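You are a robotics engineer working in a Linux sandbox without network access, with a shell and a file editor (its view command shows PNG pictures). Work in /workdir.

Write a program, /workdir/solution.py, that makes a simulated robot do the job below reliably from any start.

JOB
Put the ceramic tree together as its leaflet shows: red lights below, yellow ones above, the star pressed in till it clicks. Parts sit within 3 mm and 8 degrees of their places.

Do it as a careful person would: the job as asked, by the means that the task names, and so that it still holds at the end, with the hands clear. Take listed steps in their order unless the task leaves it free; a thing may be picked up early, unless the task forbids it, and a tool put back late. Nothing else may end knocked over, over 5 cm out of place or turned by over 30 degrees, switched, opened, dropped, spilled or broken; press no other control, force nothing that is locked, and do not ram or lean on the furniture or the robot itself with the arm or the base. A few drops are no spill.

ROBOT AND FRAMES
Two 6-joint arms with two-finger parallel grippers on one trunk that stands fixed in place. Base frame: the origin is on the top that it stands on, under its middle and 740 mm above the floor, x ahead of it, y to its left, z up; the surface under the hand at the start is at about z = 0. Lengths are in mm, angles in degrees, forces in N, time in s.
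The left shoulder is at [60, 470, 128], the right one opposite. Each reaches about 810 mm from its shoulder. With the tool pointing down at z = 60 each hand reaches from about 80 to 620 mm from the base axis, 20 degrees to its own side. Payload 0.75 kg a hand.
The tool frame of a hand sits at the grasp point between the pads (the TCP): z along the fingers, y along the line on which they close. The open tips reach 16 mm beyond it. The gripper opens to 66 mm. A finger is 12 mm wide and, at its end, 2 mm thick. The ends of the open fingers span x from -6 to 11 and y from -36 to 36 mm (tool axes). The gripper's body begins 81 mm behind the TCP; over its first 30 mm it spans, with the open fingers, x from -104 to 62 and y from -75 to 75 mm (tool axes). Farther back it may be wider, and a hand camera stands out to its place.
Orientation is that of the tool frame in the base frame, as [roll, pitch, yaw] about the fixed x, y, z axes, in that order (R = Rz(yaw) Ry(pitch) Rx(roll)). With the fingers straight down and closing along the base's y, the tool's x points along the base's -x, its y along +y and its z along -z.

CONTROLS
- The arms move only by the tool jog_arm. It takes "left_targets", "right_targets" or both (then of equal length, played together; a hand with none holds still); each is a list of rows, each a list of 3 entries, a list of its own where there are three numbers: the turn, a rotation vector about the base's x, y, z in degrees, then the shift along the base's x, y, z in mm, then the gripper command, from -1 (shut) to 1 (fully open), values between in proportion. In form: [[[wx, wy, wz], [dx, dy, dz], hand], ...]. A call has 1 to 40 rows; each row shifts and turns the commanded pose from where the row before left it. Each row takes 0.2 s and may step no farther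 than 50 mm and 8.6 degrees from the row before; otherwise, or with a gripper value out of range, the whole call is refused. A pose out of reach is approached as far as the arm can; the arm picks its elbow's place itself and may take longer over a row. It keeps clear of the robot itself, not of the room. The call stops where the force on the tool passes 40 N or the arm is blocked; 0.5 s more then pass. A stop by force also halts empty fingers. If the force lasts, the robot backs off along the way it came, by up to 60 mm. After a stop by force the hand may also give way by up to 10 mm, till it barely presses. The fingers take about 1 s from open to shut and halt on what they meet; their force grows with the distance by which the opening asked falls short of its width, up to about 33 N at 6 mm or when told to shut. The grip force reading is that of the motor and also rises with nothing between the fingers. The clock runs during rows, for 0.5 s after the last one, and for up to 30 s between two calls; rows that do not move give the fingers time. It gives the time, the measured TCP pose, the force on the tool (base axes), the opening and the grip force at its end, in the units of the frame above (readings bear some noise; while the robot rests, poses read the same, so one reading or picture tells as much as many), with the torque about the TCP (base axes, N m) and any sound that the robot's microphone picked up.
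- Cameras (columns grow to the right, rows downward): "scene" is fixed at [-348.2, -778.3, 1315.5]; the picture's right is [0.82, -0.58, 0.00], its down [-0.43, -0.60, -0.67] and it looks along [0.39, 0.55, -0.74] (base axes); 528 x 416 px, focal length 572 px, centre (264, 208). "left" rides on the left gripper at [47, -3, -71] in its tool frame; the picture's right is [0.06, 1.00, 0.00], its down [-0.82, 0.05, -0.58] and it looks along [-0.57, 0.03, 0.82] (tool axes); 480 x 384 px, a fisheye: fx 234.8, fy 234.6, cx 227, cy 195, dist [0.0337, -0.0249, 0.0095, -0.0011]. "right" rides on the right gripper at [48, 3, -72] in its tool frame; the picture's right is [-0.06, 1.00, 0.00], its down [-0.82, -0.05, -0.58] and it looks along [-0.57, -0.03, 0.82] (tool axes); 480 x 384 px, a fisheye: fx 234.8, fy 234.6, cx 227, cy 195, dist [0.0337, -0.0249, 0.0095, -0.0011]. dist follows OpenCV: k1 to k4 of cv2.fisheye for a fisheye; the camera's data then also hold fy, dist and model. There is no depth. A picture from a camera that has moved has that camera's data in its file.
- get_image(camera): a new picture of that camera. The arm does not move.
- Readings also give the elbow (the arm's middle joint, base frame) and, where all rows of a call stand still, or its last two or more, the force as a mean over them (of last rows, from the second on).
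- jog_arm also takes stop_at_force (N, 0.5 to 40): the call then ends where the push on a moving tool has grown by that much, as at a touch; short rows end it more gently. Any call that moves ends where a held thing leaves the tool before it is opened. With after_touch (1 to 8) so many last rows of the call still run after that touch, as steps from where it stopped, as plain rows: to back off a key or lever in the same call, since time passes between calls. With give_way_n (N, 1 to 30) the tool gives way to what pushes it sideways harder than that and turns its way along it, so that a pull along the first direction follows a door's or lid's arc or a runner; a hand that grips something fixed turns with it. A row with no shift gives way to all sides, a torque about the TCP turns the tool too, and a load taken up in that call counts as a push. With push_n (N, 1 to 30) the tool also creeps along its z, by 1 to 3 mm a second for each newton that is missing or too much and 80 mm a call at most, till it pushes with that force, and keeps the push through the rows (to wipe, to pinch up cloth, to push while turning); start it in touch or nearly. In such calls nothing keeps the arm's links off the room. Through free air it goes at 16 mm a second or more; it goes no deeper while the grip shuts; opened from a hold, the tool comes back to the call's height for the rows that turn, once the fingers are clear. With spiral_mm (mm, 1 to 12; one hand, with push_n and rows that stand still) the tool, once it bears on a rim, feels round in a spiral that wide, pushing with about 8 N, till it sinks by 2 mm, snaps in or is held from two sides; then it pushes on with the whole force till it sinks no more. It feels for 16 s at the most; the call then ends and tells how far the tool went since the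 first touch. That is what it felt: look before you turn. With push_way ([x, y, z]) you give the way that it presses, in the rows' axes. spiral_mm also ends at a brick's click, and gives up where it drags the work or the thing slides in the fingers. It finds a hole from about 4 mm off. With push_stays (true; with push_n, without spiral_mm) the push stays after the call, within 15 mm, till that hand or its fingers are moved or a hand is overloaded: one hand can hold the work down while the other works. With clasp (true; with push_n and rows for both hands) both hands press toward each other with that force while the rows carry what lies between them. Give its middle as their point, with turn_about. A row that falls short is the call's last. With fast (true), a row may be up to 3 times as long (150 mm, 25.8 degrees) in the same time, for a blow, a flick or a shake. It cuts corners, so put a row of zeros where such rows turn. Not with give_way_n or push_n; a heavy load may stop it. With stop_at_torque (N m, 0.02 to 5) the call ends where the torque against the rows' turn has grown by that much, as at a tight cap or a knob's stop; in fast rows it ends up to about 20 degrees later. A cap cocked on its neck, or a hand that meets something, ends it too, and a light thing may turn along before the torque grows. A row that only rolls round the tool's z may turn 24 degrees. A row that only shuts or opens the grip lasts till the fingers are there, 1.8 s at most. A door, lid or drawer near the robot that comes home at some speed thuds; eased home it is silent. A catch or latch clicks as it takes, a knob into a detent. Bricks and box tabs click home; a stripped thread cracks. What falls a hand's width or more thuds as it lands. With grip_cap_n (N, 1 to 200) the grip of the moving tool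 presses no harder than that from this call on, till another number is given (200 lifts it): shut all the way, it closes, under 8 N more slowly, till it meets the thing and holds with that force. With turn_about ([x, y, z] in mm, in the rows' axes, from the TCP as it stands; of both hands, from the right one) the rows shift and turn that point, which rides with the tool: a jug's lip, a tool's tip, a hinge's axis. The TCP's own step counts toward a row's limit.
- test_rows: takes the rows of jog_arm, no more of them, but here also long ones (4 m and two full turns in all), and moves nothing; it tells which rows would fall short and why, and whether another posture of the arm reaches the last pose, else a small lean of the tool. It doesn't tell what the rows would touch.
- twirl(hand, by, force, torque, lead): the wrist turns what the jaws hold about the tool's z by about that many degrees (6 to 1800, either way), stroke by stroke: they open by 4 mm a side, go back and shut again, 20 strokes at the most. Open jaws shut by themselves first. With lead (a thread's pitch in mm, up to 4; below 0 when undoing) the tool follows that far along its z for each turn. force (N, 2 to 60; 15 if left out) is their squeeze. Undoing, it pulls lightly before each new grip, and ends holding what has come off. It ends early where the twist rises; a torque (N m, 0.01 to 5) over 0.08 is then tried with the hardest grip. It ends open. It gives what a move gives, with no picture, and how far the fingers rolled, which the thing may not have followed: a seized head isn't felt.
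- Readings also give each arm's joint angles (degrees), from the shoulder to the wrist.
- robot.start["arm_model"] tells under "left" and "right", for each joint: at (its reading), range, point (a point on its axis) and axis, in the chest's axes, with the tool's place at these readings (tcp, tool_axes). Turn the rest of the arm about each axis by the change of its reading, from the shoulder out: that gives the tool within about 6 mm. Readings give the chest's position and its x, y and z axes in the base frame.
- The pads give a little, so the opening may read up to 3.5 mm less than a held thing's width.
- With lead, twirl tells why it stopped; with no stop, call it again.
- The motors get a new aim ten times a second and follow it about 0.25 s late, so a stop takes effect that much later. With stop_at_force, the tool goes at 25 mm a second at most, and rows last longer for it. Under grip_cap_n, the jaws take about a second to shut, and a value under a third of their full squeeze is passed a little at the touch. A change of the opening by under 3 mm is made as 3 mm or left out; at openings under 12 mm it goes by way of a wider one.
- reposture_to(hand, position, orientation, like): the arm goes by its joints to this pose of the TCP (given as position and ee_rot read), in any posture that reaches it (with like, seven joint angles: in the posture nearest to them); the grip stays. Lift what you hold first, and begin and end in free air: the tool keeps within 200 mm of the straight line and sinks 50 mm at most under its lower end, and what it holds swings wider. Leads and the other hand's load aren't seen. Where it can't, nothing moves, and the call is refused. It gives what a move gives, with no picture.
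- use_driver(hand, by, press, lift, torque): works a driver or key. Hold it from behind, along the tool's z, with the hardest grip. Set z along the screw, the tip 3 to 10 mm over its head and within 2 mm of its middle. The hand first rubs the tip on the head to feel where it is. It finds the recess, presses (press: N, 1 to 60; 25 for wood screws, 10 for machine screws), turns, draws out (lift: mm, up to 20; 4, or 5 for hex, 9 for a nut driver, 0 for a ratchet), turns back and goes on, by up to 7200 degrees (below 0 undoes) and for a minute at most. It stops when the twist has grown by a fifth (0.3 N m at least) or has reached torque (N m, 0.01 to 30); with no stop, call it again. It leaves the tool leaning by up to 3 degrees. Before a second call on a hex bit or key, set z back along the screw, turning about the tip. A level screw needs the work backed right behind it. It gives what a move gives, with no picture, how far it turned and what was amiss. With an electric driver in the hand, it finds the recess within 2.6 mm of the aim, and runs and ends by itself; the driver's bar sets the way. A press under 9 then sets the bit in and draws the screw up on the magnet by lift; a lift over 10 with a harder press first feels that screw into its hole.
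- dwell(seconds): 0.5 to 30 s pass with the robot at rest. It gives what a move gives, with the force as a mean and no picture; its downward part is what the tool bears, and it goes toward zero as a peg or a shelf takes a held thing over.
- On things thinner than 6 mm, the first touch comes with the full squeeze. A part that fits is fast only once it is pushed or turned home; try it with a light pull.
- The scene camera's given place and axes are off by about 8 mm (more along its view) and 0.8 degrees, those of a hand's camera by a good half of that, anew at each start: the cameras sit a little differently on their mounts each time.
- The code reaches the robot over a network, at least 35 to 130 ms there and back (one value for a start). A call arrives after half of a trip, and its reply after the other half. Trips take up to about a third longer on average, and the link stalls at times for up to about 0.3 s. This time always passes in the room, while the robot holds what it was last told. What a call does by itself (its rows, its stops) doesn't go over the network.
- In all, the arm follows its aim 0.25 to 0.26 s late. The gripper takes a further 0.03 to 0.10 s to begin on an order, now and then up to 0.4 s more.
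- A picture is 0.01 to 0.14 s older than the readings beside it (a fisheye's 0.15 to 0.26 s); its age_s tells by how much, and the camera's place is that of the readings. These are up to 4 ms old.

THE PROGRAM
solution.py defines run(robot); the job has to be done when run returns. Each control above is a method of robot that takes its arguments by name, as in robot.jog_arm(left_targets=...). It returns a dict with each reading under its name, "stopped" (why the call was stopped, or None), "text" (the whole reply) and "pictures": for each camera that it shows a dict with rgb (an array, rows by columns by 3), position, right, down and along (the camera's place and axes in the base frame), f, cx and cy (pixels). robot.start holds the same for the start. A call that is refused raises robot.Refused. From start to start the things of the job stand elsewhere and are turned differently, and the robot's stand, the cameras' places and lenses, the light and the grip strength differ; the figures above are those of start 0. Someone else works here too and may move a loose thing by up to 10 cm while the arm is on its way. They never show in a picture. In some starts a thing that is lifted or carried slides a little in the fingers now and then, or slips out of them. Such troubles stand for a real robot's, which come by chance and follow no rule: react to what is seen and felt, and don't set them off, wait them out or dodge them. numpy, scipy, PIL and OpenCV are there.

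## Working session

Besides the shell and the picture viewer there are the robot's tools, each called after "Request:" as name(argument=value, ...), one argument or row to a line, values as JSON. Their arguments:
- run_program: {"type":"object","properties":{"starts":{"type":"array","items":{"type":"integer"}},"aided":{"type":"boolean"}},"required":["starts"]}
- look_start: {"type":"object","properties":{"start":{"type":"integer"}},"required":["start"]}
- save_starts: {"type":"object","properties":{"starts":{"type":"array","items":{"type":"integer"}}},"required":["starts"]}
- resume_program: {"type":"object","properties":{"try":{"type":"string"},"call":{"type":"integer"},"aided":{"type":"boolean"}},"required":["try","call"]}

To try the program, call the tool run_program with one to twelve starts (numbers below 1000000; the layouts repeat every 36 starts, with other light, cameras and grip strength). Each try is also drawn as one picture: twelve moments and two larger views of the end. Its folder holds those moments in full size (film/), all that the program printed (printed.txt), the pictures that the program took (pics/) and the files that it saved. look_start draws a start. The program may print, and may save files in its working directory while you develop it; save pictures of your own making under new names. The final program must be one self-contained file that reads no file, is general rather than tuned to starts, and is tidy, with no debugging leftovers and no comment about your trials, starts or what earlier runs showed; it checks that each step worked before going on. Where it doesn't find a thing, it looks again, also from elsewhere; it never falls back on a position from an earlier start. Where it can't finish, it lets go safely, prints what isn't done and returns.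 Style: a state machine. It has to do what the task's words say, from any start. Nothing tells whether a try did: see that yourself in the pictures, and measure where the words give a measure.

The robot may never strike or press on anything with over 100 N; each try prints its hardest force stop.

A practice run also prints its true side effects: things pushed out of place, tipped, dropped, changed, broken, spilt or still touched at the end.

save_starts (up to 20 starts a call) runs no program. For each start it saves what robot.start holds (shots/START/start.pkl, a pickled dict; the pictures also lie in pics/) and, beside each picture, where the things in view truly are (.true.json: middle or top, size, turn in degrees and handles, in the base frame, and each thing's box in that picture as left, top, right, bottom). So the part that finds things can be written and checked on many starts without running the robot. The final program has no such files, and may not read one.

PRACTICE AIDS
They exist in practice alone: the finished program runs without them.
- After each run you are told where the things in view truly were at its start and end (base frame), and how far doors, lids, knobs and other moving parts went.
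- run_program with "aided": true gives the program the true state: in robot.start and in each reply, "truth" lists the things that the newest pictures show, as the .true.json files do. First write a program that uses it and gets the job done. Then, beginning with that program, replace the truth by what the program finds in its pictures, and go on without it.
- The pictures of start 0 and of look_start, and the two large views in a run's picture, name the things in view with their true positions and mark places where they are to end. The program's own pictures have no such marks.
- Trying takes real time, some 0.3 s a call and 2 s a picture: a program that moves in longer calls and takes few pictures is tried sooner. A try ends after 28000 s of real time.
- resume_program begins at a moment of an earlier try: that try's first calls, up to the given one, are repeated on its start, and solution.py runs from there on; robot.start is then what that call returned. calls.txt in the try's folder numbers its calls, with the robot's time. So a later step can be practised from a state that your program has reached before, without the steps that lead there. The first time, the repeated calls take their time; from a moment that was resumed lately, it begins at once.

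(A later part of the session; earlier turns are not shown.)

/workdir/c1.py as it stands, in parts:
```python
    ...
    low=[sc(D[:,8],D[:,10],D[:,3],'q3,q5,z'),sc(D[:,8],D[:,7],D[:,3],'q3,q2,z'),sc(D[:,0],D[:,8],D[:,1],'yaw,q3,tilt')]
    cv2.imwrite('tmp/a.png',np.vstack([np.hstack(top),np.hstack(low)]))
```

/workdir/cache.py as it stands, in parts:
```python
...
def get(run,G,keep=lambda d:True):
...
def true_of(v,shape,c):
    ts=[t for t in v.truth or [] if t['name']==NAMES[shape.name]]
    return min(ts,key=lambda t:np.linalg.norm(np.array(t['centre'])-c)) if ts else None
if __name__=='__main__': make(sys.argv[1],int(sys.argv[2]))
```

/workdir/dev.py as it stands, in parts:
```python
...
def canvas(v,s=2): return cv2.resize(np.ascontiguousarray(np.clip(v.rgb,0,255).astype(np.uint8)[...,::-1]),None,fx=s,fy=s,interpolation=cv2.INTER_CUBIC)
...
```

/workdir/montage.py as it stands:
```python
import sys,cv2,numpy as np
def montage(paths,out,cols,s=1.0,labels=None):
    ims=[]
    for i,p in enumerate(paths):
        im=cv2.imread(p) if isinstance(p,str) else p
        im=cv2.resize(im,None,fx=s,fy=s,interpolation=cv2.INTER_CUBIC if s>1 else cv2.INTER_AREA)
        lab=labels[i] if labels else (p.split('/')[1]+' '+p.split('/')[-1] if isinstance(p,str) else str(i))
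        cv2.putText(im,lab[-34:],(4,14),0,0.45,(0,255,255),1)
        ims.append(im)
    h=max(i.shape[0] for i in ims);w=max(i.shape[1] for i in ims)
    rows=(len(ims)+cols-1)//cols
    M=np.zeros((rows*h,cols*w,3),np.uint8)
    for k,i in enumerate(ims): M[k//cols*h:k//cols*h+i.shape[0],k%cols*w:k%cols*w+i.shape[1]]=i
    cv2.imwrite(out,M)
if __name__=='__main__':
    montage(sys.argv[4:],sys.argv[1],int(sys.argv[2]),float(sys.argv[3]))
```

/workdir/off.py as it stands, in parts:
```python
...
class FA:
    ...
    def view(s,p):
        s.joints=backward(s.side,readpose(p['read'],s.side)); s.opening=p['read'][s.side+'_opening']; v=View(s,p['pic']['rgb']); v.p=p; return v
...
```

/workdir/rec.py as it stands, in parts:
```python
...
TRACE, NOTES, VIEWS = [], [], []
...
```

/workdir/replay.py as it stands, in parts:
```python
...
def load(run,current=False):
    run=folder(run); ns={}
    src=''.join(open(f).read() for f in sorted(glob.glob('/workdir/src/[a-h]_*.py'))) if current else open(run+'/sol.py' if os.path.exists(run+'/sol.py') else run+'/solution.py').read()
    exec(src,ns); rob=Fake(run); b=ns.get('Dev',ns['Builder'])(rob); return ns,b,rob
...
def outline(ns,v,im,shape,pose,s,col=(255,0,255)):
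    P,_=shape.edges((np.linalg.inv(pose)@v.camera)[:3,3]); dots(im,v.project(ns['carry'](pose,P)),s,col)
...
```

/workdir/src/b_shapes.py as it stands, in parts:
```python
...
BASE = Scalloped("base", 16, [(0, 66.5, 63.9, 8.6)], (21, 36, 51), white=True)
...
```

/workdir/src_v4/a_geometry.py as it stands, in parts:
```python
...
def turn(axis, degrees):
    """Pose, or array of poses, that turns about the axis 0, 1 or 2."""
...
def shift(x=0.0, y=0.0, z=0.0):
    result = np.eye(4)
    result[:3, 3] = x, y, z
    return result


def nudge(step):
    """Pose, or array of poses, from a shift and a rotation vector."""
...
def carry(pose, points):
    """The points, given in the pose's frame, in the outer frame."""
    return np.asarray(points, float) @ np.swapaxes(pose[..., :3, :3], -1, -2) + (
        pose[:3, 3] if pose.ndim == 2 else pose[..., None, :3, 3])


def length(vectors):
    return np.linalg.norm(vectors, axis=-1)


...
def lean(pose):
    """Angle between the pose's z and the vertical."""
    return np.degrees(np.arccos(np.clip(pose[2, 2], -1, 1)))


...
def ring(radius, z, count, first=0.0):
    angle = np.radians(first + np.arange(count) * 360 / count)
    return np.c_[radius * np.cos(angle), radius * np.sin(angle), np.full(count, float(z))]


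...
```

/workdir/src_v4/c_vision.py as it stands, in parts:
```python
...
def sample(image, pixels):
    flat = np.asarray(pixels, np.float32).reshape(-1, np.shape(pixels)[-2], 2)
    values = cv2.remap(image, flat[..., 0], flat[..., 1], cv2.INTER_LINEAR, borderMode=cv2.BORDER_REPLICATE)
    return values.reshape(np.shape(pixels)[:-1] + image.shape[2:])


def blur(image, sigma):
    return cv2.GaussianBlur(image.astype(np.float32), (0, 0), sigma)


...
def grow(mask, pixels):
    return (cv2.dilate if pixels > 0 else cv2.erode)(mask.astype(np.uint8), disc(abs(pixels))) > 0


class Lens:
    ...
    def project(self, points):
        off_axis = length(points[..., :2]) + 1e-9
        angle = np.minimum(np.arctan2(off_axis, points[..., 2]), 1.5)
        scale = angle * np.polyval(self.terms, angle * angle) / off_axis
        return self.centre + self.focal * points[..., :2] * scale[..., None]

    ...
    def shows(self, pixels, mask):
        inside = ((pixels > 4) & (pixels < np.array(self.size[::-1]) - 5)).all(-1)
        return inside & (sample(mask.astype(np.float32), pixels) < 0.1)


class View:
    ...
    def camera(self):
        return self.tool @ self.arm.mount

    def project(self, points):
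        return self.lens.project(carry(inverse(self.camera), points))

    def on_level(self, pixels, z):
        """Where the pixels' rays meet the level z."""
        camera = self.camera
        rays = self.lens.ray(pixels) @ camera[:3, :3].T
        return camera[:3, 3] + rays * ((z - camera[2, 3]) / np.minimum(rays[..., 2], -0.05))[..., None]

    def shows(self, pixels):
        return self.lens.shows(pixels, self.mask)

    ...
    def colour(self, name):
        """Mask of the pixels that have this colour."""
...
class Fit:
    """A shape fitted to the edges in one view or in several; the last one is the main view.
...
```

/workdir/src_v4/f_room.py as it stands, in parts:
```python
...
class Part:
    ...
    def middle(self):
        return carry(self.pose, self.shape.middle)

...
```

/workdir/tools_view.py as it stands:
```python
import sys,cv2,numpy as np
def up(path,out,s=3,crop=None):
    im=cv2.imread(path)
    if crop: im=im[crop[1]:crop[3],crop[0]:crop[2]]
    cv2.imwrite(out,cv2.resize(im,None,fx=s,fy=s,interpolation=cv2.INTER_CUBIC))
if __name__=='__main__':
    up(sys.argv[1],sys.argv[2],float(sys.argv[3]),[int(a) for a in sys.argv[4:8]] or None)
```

```bash
cd /workdir; cat replay.py; python3 - <<'E'
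import pickle
st,log=pickle.load(open('runs/027_start24/rec.pkl','rb'))
for t in st['truth']: print(t['name'],end='; ')
print([t for t in log[253][2]['truth'] if 'medium' in t['name']])
E
grep -n -A12 "^def show" tools_view.py replay.py | head -30
```

```text
"""replay a recorded run offline: ns,b,rob=load(run); rob.hook(name,kw,reply)"""
import pickle,cv2,numpy as np,sys,os,glob
from montage import montage
np.set_printoptions(precision=2,suppress=True,linewidth=200)
class End(Exception): pass
class Fake:
    class Refused(Exception): pass
    def __init__(s,run):
        s.start,s.log=pickle.load(open(run+'/rec.pkl','rb')); s.i=0; s.truth=None; s.stop=10**9
    def __getattr__(s,name):
        def call(**kw):
            if s.i>=min(len(s.log),s.stop): raise End()
            n,k,r=s.log[s.i]; s.i+=1
            if n!=name: print('diverged at',s.i,n,name); raise End()
            if isinstance(r,str): raise s.Refused(r)
            r=dict(r)
            if r.get('pictures'): r['pictures']={c:dict(p,rgb=cv2.imdecode(p['rgb'],1)) for c,p in r['pictures'].items()}; s.truth=r.get('truth')
            return r
        return call
def folder(run): return run if os.path.isdir(run) else glob.glob(f'/workdir/runs/{run}*')[0]
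def load(run,current=False):
    run=folder(run); ns={}
    src=''.join(open(f).read() for f in sorted(glob.glob('/workdir/src/[a-h]_*.py'))) if current else open(run+'/sol.py' if os.path.exists(run+'/sol.py') else run+'/solution.py').read()
    exec(src,ns); rob=Fake(run); b=ns.get('Dev',ns['Builder'])(rob); return ns,b,rob
def play(b):
    try: b.run()
    except End: pass
def record_views(run):
    """every look with the builder's state"""
    ns,b,rob=load(run); V=[]; old=b.look
    def look(*a,**k):
        load=b.arm.load; before=load and load.in_hand
        v=old(*a,**k); v.call=rob.i; v.truth=rob.truth; v.step=b.step; v.load=load and load.shape; v.before=before; v.in_hand=load and load.in_hand
        v.parts=[(p.shape,p.pose.copy(),p.mounted) for p in b.room.parts if p.in_hand is None]; v.by=sys._getframe(1).f_code.co_name; V.append(v); return v
    b.look=look; play(b); return ns,b,rob,V
def canvas(v,s=2): return cv2.resize(np.ascontiguousarray(np.clip(v.rgb,0,255).astype(np.uint8)[...,::-1]),None,fx=s,fy=s,interpolation=cv2.INTER_CUBIC)
def dots(im,uv,s=2,col=(255,0,255),r=1):
    for u in np.asarray(uv).reshape(-1,2):
        if np.all(np.abs(u)<2000): cv2.circle(im,tuple(np.round(((u+.5)*s-.5)*8).astype(int).tolist()),int(r*8),col,-1,cv2.LINE_AA,3)
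def outline(ns,v,im,shape,pose,s,col=(255,0,255)):
    P,_=shape.edges((np.linalg.inv(pose)@v.camera)[:3,3]); dots(im,v.project(ns['carry'](pose,P)),s,col)
def show(ns,v,s=3,r=70,c=None,marks=True):
    im=canvas(v,s)
    if v.load and marks: outline(ns,v,im,v.load,v.arm.tool_at(v.joints)@v.in_hand,s,(255,255,0))
    if marks:
        for sh,p,m in v.parts:
            if np.linalg.norm(p[:3,3]-v.camera[:3,3])<330 and (sh is v.step.carrier or not hasattr(sh,'rims') or sh is v.step.shape): outline(ns,v,im,sh,p,s)
    if r:
        c=np.clip((227,205) if c is None else c,r,[480-r,384-r]).astype(int); im=im[(c[1]-r)*s:(c[1]+r)*s,(c[0]-r)*s:(c[0]+r)*s]
    return np.ascontiguousarray(im)
tree base; large tree tier; red peg light; red peg light; red peg light; red peg light; medium tree tier; yellow peg light; yellow peg light; yellow peg light; small tree tier; star; peg block; long brown ray; long brown ray; short teal ray; [{'name': 'medium tree tier', 'centre': [351.0, 46.0, 55.0], 'size': [126.0, 126.0, 61.0], 'yaw': 23.0, 'tilt': 26, 'foot_top_z': [-5.0, 115.0]}]
replay.py:42:def show(ns,v,s=3,r=70,c=None,marks=True):
replay.py-43-    im=canvas(v,s)
replay.py-44-    if v.load and marks: outline(ns,v,im,v.load,v.arm.tool_at(v.joints)@v.in_hand,s,(255,255,0))
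replay.py-45-    if marks:
replay.py-46-        for sh,p,m in v.parts:
replay.py-47-            if np.linalg.norm(p[:3,3]-v.camera[:3,3])<330 and (sh is v.step.carrier or not hasattr(sh,'rims') or sh is v.step.shape): outline(ns,v,im,sh,p,s)
replay.py-48-    if r:
replay.py-49-        c=np.clip((227,205) if c is None else c,r,[480-r,384-r]).astype(int); im=im[(c[1]-r)*s:(c[1]+r)*s,(c[0]-r)*s:(c[0]+r)*s]
replay.py-50-    return np.ascontiguousarray(im)
```

```bash
cd /workdir; sed -n 14,56p src/a_geometry.py; cat > f1.py <<'E'
"""f1.py run name from to: general tier finder on recorded views"""
from cache import *
import time
G=globals(); NOTES=[]; exec(''.join(open(f).read() for f in sorted(glob.glob('src/[a-h]_*.py'))),G)
def find_fallen(view, shape, known, count=20000, K=12):
    green = grow(grow(view.colour("green"), 5), -4)
    blue = view.channels["blue"]
    rims = (blur(blue, 1) > 1.15 * blur(blue, 4) + 3) & green & ~known
    if rims.sum() < 100:
        return None
    dice = np.random.default_rng(0)
    bearings, leans, yaws, lifts = dice.uniform(0, [[360], [55], [360], [1]], (4, count))
    poses = turn(2, bearings) @ turn(1, leans) @ turn(2, yaws)
    heights = shape.middle[2] + shape.radius * np.sin(np.radians(leans)) + np.maximum(300 * lifts - 150, 0)
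    poses[:, :3, 3] = view.on_level(dice.choice(view.lens.pixels[green], count), heights)
    points = shape.points[::4] - shape.middle
    for width in (6, 4, 3, 2, 1.5):
        if width < 6:
            poses = np.repeat(poses, 20, 0)
            poses = poses @ nudge(dice.normal(0, width * np.array([0.6, 0.6, 1.2, 1, 1, 1.5]), (len(poses), 6)))
        bands = blur(rims, width) - blur(rims, 2 * width)
        scores = sample(bands, view.project(carry(poses, points))).mean(1)
        if width < 6:
            poses = poses[np.arange(0, len(poses), 20) + scores.reshape(-1, 20).argmax(1)]; scores = scores.reshape(-1, 20).max(1)
        poses = poses[np.argsort(-scores)[:400 if width > 3 else 100]]
    fits = [Fit(view, shape, pose @ shift(*-shape.middle), (8, 8, 12, 8, 8, 8), (6, 4, 3, 2, 2)) for pose in poses[:K]]
    view.dbg=rims
    return max(fits, key=lambda fit: fit.quality * (fit.share_seen > 0.5)), [round(f.quality,2) for f in fits[:8]]
if __name__=='__main__':
  run=sys.argv[1]; shape=G[sys.argv[2]]; a,c=map(int,sys.argv[3:5]); ims=[]; L=[]
  for v in get(run,G,lambda d:a<=d['call']<=c and not d['load']):
    known=np.zeros(v.lens.size,bool)
    t=true_of(v,shape,0)
    if not t: continue
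    t0=time.time(); r=find_fallen(v,shape,known)
    if r is None: continue
    f,q=r
    seen=v.shows(v.project(np.array(t['centre'])+ring(shape.radius*.8,0,12))).mean()
    print(v.call,'d%.0f seen %.1f'%(length(v.camera[:3,3]-t['centre']),seen),'q%.2f'%f.quality,(carry(f.pose,(0,0,shape.height/2))-t['centre']).round(0),'lean %.0f/%d'%(lean(f.pose),t['tilt']),'%.1fs'%(time.time()-t0),*q)
    im=canvas(v,1); im[v.dbg]=(0,0,255); outline(G,v,im,shape,f.pose,1,(255,255,0)); ims.append(im); L.append(str(v.call))
  montage(ims[:6],'tmp/a.png',3,1,L[:6])
E
export OMP_NUM_THREADS=1 OPENBLAS_NUM_THREADS=1; python3 f1.py 027_start24 MEDIUM 254 292; python3 f1.py 027_start11 MEDIUM 256 298
```

```text
# ---------------------------------------------------------------------------------- geometry

def turn(axis, degrees):
    """Pose, or array of poses, that turns about the axis 0, 1 or 2."""
    angle = np.radians(np.asarray(degrees, float))
    i, j = (axis + 1) % 3, (axis + 2) % 3
    result = np.zeros(angle.shape + (4, 4))
    result[..., axis, axis] = result[..., 3, 3] = 1
    result[..., i, i] = result[..., j, j] = np.cos(angle)
    result[..., j, i] = np.sin(angle)
    result[..., i, j] = -np.sin(angle)
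    return result


def shift(x=0.0, y=0.0, z=0.0):
    result = np.eye(4)
    result[:3, 3] = x, y, z
    return result


def nudge(step):
    """Pose, or array of poses, from a shift and a rotation vector."""
    step = np.asarray(step, float)
    result = np.zeros(step.shape[:-1] + (4, 4))
    result[..., :3, :3] = Rotation.from_rotvec(step[..., 3:], degrees=True).as_matrix()
    result[..., :3, 3], result[..., 3, 3] = step[..., :3], 1
    return result


def twist(pose):
    """Shift and rotation vector of a pose, or of an array of poses."""
    spin = Rotation.from_matrix(pose[..., :3, :3]).as_rotvec(degrees=True)
    return np.concatenate([pose[..., :3, 3], spin], -1)


inverse = np.linalg.inv


def carry(pose, points):
    """The points, given in the pose's frame, in the outer frame."""
    return np.asarray(points, float) @ np.swapaxes(pose[..., :3, :3], -1, -2) + (
        pose[:3, 3] if pose.ndim == 2 else pose[..., None, :3, 3])

254 d259 seen 0.5 q0.34 [-59.  90.  12.] lean 52/26 0.6s 0.28 0.25 0.28 0.26 0.34 0.29 0.21 0.24
256 d436 seen 1.0 q0.78 [10.  0. -2.] lean 28/26 0.4s 0.58 0.63 0.78 0.64 0.56 0.64 0.57 0.78
258 d418 seen 0.2 q0.49 [-36.  65.   9.] lean 42/26 0.4s 0.33 0.34 0.49 0.32 0.3 0.24 0.34 0.37
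260 d318 seen 0.3 q0.48 [-12. 157.  24.] lean 51/26 0.4s 0.4 0.14 0.27 0.48 0.26 0.25 0.35 0.27
262 d258 seen 0.8 q0.35 [-66.  94.  26.] lean 48/26 0.5s 0.23 0.35 0.23 0.25 0.21 0.34 0.2 0.21
265 d473 seen 1.0 q0.58 [-14.  -5. -22.] lean 25/26 0.5s 0.48 0.32 0.49 0.34 0.41 0.34 0.44 0.58
272 d197 seen 0.6 q0.13 [-14.  -7. -19.] lean 27/26 0.5s 0.0 0.14 0.0 0.28 0.15 0.23 0.24 0.23
274 d289 seen 0.3 q0.57 [-27. 136.  41.] lean 1/26 0.5s 0.57 0.54 0.21 0.26 0.18 0.2 0.22 0.27
276 d428 seen 0.0 q0.28 [160. 236.  -6.] lean 50/26 0.4s 0.21 0.28 0.1 0.25 0.21 0.19 0.2 0.21
278 d505 seen 0.0 q0.23 [-21. 183.  11.] lean 57/26 0.5s 0.0 0.18 0.0 0.33 0.19 0.23 0.0 0.28
280 d545 seen 0.0 q0.58 [ 90. 180. -12.] lean 28/26 0.4s 0.48 0.49 0.54 0.44 0.47 0.44 0.38 0.45
284 d540 seen 0.0 q0.50 [106. 188. -16.] lean 27/26 0.5s 0.43 0.5 0.44 0.48 0.42 0.49 0.45 0.44
288 d448 seen 1.0 q0.55 [18. 16.  8.] lean 25/26 0.5s 0.31 0.34 0.42 0.55 0.44 0.36 0.24 0.43
290 d482 seen 0.0 q0.47 [160. 245.  -3.] lean 43/26 0.5s 0.47 0.39 0.28 0.22 0.17 0.17 0.37 0.24
260 d225 seen 0.5 q0.50 [-32. -48. -50.] lean 34/0 0.5s 0.37 0.43 0.4 0.41 0.35 0.36 0.5 0.36
262 d237 seen 0.3 q0.40 [-27. -43. -36.] lean 55/0 0.5s 0.19 0.24 0.29 0.37 0.21 0.3 0.25 0.4
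264 d278 seen 0.3 q0.59 [147.  81. -66.] lean 33/0 0.5s 0.43 0.71 0.23 0.59 0.36 0.4 0.39 0.42
266 d310 seen 0.0 q0.63 [136.  93. -69.] lean 27/0 0.5s 0.54 0.46 0.53 0.19 0.48 0.24 0.2 0.15
270 d267 seen 0.2 q0.49 [ 19.   9. -31.] lean 31/0 0.5s 0.42 0.28 0.49 0.42 0.46 0.47 0.43 0.44
272 d309 seen 0.0 q0.47 [-77. -43. -54.] lean 64/0 0.5s 0.43 0.25 0.27 0.23 0.26 0.47 0.19 0.35
274 d315 seen 0.8 q0.50 [112.  30. -54.] lean 28/0 0.5s 0.44 0.34 0.39 0.37 0.42 0.38 0.34 0.5
279 d210 seen 0.5 q0.34 [-47. -67. -43.] lean 48/0 0.5s 0.23 0.25 0.2 0.35 0.34 0.25 0.28 0.4
281 d255 seen 0.3 q0.30 [-38.  10. -93.] lean 8/0 0.5s 0.24 0.16 0.3 0.16 0.25 0.28 0.26 0.25
```

```bash
cd /workdir; python3 - <<'E'
s=open('f1.py').read()
s=s.replace("    known=np.zeros(v.lens.size,bool)\n","""    known=np.zeros(v.lens.size,np.uint8)
    for sh,p,m in v.parts:
        if isinstance(sh,Scalloped) and sh is not shape and sh is not BASE:
            p=Fit(v,sh,p,(4,4,2,.5,.5,4),(12,8,5,3)).pose
            px=v.project(carry(p,sh.points)).reshape(len(sh.rims),-1,2)
            cv2.polylines(known,list(px.round().astype(np.int32)),True,1,6)
    known=known>0
""").replace("    if not t: continue\n","    if not t: continue\n    if v.shows(v.project(np.array(t['centre'])+ring(shape.radius*.8,0,12))).mean()<.4 or length(v.camera[:3,3]-t['centre'])>400: continue\n")
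open('f1.py','w').write(s)
E
export OMP_NUM_THREADS=1 OPENBLAS_NUM_THREADS=1; python3 f1.py 027_start11 MEDIUM 256 380;  python3 f1.py 027_start24 MEDIUM 254 372;
```

```text
260 d225 seen 0.5 q0.35 [ -7. -26. -50.] lean 39/0 0.6s 0.35 0.29 0.27 0.28 0.25 0.29 0.25 0.3
274 d315 seen 0.8 q0.50 [173.  32. -92.] lean 22/0 0.4s 0.46 0.45 0.34 0.43 0.42 0.42 0.47 0.5
279 d210 seen 0.5 q0.46 [ -94. -140.  -67.] lean 46/0 0.5s 0.24 0.46 0.33 0.29 0.44 0.35 0.4 0.28
310 d175 seen 0.4 q0.97 [ 8. -4. -1.] lean 0/0 0.4s 0.27 0.38 0.29 0.26 0.42 0.24 0.4 0.16
312 d212 seen 0.4 q0.59 [-14. -75. -59.] lean 3/0 0.6s 0.47 0.53 0.38 0.36 0.52 0.55 0.54 0.44
316 d227 seen 0.7 q0.49 [  2. -47. -44.] lean 54/0 0.5s 0.3 0.42 0.42 0.34 0.39 0.4 0.49 0.34
324 d220 seen 0.6 q0.29 [  71.  -56. -104.] lean 11/0 0.4s 0.22 0.24 0.24 0.2 0.3 0.29 0.22 0.19
326 d216 seen 1.0 q0.44 [ 24. -38. -47.] lean 49/0 0.5s 0.38 0.31 0.31 0.32 0.34 0.38 0.4 0.44
340 d371 seen 0.5 q0.67 [ 197.   33. -112.] lean 26/0 0.5s 0.6 0.52 0.5 0.61 0.65 0.53 0.55 0.5
346 d237 seen 0.4 q0.34 [ 67. -45. -42.] lean 53/0 0.5s 0.29 0.17 0.25 0.21 0.22 0.2 0.24 0.24
348 d229 seen 0.8 q0.56 [  9.  15. -35.] lean 53/0 0.5s 0.5 0.42 0.26 0.36 0.43 0.47 0.42 0.42
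357 d304 seen 0.4 q0.48 [-31.  59. -31.] lean 36/0 0.4s 0.22 0.29 0.48 0.37 0.24 0.26 0.36 0.31
254 d259 seen 0.5 q0.38 [-19.  52.  -6.] lean 31/26 0.6s 0.38 0.28 0.34 0.29 0.29 0.21 0.34 0.33
262 d258 seen 0.8 q0.43 [-10. 113.  30.] lean 43/26 0.5s 0.37 0.26 0.18 0.19 0.18 0.2 0.19 0.23
272 d197 seen 0.6 q0.13 [-14.  -7. -19.] lean 27/26 0.5s 0.0 0.14 0.0 0.28 0.15 0.23 0.24 0.23
300 d265 seen 0.4 q0.59 [-1. -4. -1.] lean 23/26 0.5s 0.5 0.49 0.38 0.41 0.17 0.57 0.48 0.25
304 d332 seen 0.4 q0.34 [-35. 149.   1.] lean 28/26 0.4s 0.24 0.32 0.32 0.24 0.29 0.23 0.32 0.28
306 d325 seen 1.0 q0.63 [-6.  1.  3.] lean 29/26 0.5s 0.58 0.55 0.41 0.38 0.43 0.63 0.51 0.47
308 d351 seen 0.4 q0.42 [-60.  98.  55.] lean 48/26 0.5s 0.36 0.31 0.28 0.35 0.36 0.38 0.22 0.39
310 d278 seen 0.5 q0.59 [-17.  28.  19.] lean 47/26 0.5s 0.54 0.38 0.41 0.46 0.3 0.48 0.38 0.37
312 d249 seen 1.0 q0.84 [ 5. -0.  1.] lean 25/26 0.5s 0.2 0.27 0.26 0.35 0.36 0.31 0.84 0.25
314 d273 seen 0.6 q0.31 [-26.  50.  15.] lean 29/26 0.5s 0.22 0.25 0.18 0.29 0.28 0.26 0.17 0.22
324 d214 seen 0.6 q0.24 [ 14.  -8. -22.] lean 51/26 0.5s 0.34 0.2 0.16 0.09 0.18 0.24 0.0 0.4
337 d279 seen 0.9 q0.90 [4. 0. 1.] lean 25/26 0.5s 0.45 0.22 0.35 0.37 0.9 0.32 0.88 0.3
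339 d315 seen 0.7 q0.62 [-5. -6. -1.] lean 26/26 0.5s 0.44 0.43 0.39 0.45 0.5 0.37 0.3 0.4
345 d346 seen 0.5 q0.31 [-49. 158.  46.] lean 46/26 0.4s 0.28 0.3 0.27 0.3 0.29 0.24 0.24 0.26
347 d295 seen 0.5 q0.38 [-40. 100.  32.] lean 59/26 0.5s 0.34 0.19 0.38 0.24 0.23 0.22 0.19 0.26
357 d230 seen 0.8 q0.34 [ 3. 16. 16.] lean 52/26 0.6s 0.17 0.16 0.34 0.19 0.25 0.14 0.27 0.18
```

View /workdir/tmp/a.png

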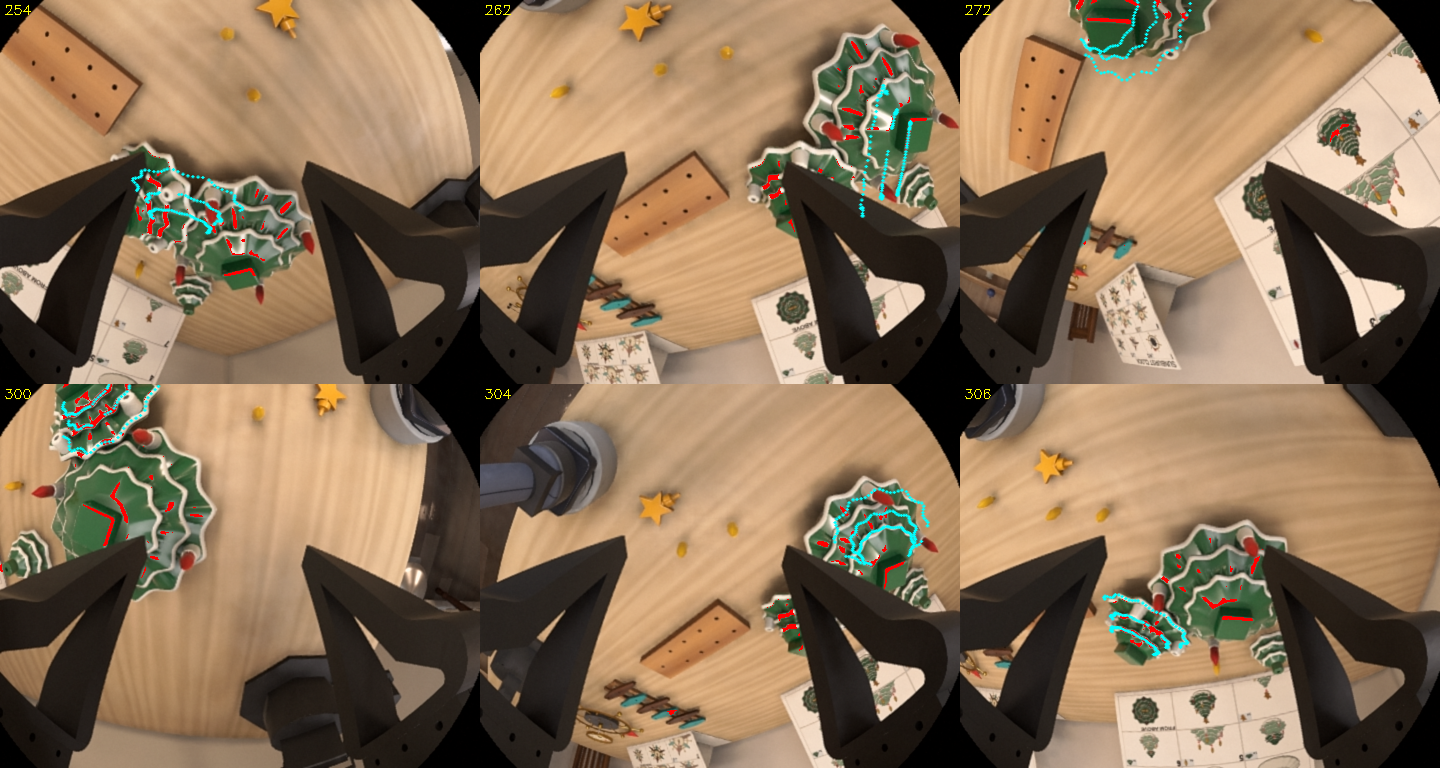

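```bash
cd /workdir; python3 - <<'E'
s=open('f1.py').read()
a=s.index("def find_fallen"); b=s.index("if __name__")
s=s[:a]+'''def find_fallen(view, shape, known, count=40000, K=30):
    green, blue = view.colour("green"), view.channels["blue"]
    rims = view.colour("white") & (blur(blue, 1) > blur(blue, 3) + 9) & grow(grow(grow(green, -1), 1), 6) & ~known
    if rims.sum() < 100:
        return None
    dice = np.random.default_rng(0)
    bearings, leans, yaws, lifts = dice.uniform(0, [[360], [55], [360], [1]], (4, count))
    poses = turn(2, bearings) @ turn(1, leans) @ turn(2, yaws)
    heights = shape.middle[2] + shape.radius * np.sin(np.radians(leans)) + np.maximum(250 * lifts - 100, 0)
    poses[:, :3, 3] = view.on_level(dice.choice(view.lens.pixels[grow(rims, 12) & green], count), heights)
    poses=poses[length(poses[:,:3,3]-view.camera[:3,3])<420]
    if len(poses)<100: return None
    points = shape.points[::4] - shape.middle
    for width,keep in ((4,1000),(4,600),(3,400),(2.5,300),(2,200),(1.5,100),(1.2,K)):
        bands = blur(rims, width) - blur(rims, 2.5 * width)
        if len(poses) <= 1000:
            steps = dice.normal(0, width * np.array([0.7, 0.7, 1.5, 1.2, 1.2, 2]), (len(poses), 30, 6))
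            steps[:, 0] = 0
            poses = (poses[:, None] @ nudge(steps.reshape(-1, 6)).reshape(-1, 30, 4, 4))
        else: poses=poses[:,None]
        flat=poses.reshape(-1,4,4)
        scores = np.concatenate([sample(bands, view.project(carry(flat[i:i+10000], points))).mean(1) for i in range(0,len(flat),10000)]).reshape(poses.shape[:2])
        poses = poses[np.arange(len(poses)), scores.argmax(1)][np.argsort(-scores.max(1))[:keep]]
    fits = [Fit(view, shape, pose @ shift(*-shape.middle), (8, 8, 12, 8, 8, 8), (6, 4, 3, 2, 2)) for pose in poses[:K]]
    view.dbg=rims
    return max(fits, key=lambda fit: fit.quality * (fit.share_seen > 0.4)), [round(f.quality,2) for f in fits[:8]]
'''+s[b:]
open('f1.py','w').write(s)
E
export OMP_NUM_THREADS=1 OPENBLAS_NUM_THREADS=1; python3 f1.py 027_start24 MEDIUM 254 372; python3 f1.py 027_start11 MEDIUM 256 380;  
```

```text
254 d259 seen 0.5 q0.84 [ 5.  0. -2.] lean 27/26 1.3s 0.35 0.38 0.31 0.25 0.36 0.84 0.28 0.37
262 d258 seen 0.8 q0.36 [-50. 141.  -8.] lean 24/26 1.4s 0.32 0.34 0.22 0.25 0.22 0.26 0.36 0.25
272 d197 seen 0.6 q0.90 [ 5. -1. -1.] lean 27/26 1.3s 0.88 0.84 0.86 0.87 0.88 0.89 0.85 0.9
300 d265 seen 0.4 q0.89 [4. 0. 0.] lean 26/26 1.2s 0.36 0.33 0.36 0.37 0.89 0.34 0.41 0.2
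304 d332 seen 0.4 q0.34 [-57. 122.  -2.] lean 7/26 1.3s 0.17 0.29 0.26 0.28 0.26 0.27 0.3 0.28
306 d325 seen 1.0 q0.80 [3. 1. 2.] lean 26/26 1.3s 0.46 0.43 0.48 0.5 0.46 0.53 0.47 0.49
308 d351 seen 0.4 q0.87 [-3.  4.  2.] lean 30/26 1.2s 0.37 0.25 0.33 0.24 0.73 0.28 0.25 0.26
310 d278 seen 0.5 q0.83 [ 6. -1. -1.] lean 26/26 1.2s 0.47 0.83 0.39 0.37 0.41 0.35 0.43 0.42
312 d249 seen 1.0 q0.85 [ 5. -0.  2.] lean 25/26 1.3s 0.83 0.83 0.84 0.83 0.85 0.83 0.83 0.83
314 d273 seen 0.6 q0.36 [-71. 130.  18.] lean 51/26 1.3s 0.36 0.3 0.27 0.35 0.2 0.31 0.28 0.18
324 d214 seen 0.6 q0.90 [ 5. -1. -1.] lean 26/26 1.3s 0.33 0.45 0.47 0.68 0.31 0.62 0.41 0.9
337 d279 seen 0.9 q0.90 [4. 0. 1.] lean 26/26 1.3s 0.88 0.9 0.9 0.9 0.88 0.89 0.87 0.89
339 d315 seen 0.7 q0.92 [ 3. -0.  1.] lean 26/26 1.3s 0.88 0.92 0.9 0.44 0.49 0.9 0.92 0.92
345 d346 seen 0.5 q0.43 [-76. 133.  41.] lean 37/26 1.3s 0.29 0.3 0.42 0.29 0.32 0.25 0.28 0.25
347 d295 seen 0.5 q0.39 [-66. 133.  13.] lean 51/26 1.2s 0.37 0.32 0.39 0.32 0.19 0.23 0.31 0.33
357 d230 seen 0.8 q0.95 [ 5. -1. -0.] lean 26/26 1.3s 0.93 0.95 0.93 0.92 0.93 0.92 0.93 0.92
260 d225 seen 0.5 q0.56 [ -4.  14. -28.] lean 38/0 1.2s 0.3 0.47 0.31 0.42 0.37 0.31 0.26 0.25
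274 d315 seen 0.8 q0.83 [ 8. -4. -0.] lean 0/0 1.2s 0.42 0.41 0.34 0.44 0.4 0.39 0.35 0.38
279 d210 seen 0.5 q0.91 [ 8. -4.  1.] lean 1/0 1.3s 0.34 0.4 0.45 0.29 0.46 0.38 0.31 0.9
310 d175 seen 0.4 q0.98 [ 8. -4. -1.] lean 0/0 1.3s 0.32 0.34 0.45 0.31 0.98 0.93 0.44 0.34
312 d212 seen 0.4 q0.93 [ 8. -5. -0.] lean 0/0 1.2s 0.32 0.3 0.36 0.47 0.37 0.91 0.35 0.4
316 d227 seen 0.7 q0.94 [ 9. -4. -1.] lean 1/0 1.3s 0.31 0.92 0.94 0.3 0.92 0.94 0.94 0.94
324 d220 seen 0.6 q0.44 [-44. -16. -37.] lean 56/0 1.3s 0.19 0.44 0.17 0.32 0.3 0.22 0.12 0.23
326 d216 seen 1.0 q0.94 [ 9. -4. -0.] lean 0/0 1.3s 0.93 0.94 0.92 0.94 0.94 0.92 0.93 0.32
340 d371 seen 0.5 q0.88 [10. -5.  1.] lean 4/0 1.2s 0.56 0.86 0.83 0.6 0.58 0.84 0.42 0.86
346 d237 seen 0.4 q0.48 [-43. -19. -39.] lean 58/0 1.2s 0.47 0.44 0.3 0.48 0.33 0.3 0.16 0.18
348 d229 seen 0.8 q0.94 [ 8. -4. -0.] lean 0/0 1.3s 0.91 0.36 0.91 0.91 0.38 0.43 0.37 0.94
357 d304 seen 0.4 q0.90 [ 9. -5.  0.] lean 1/0 1.3s 0.89 0.86 0.41 0.9 0.5 0.83 0.84 0.49
```

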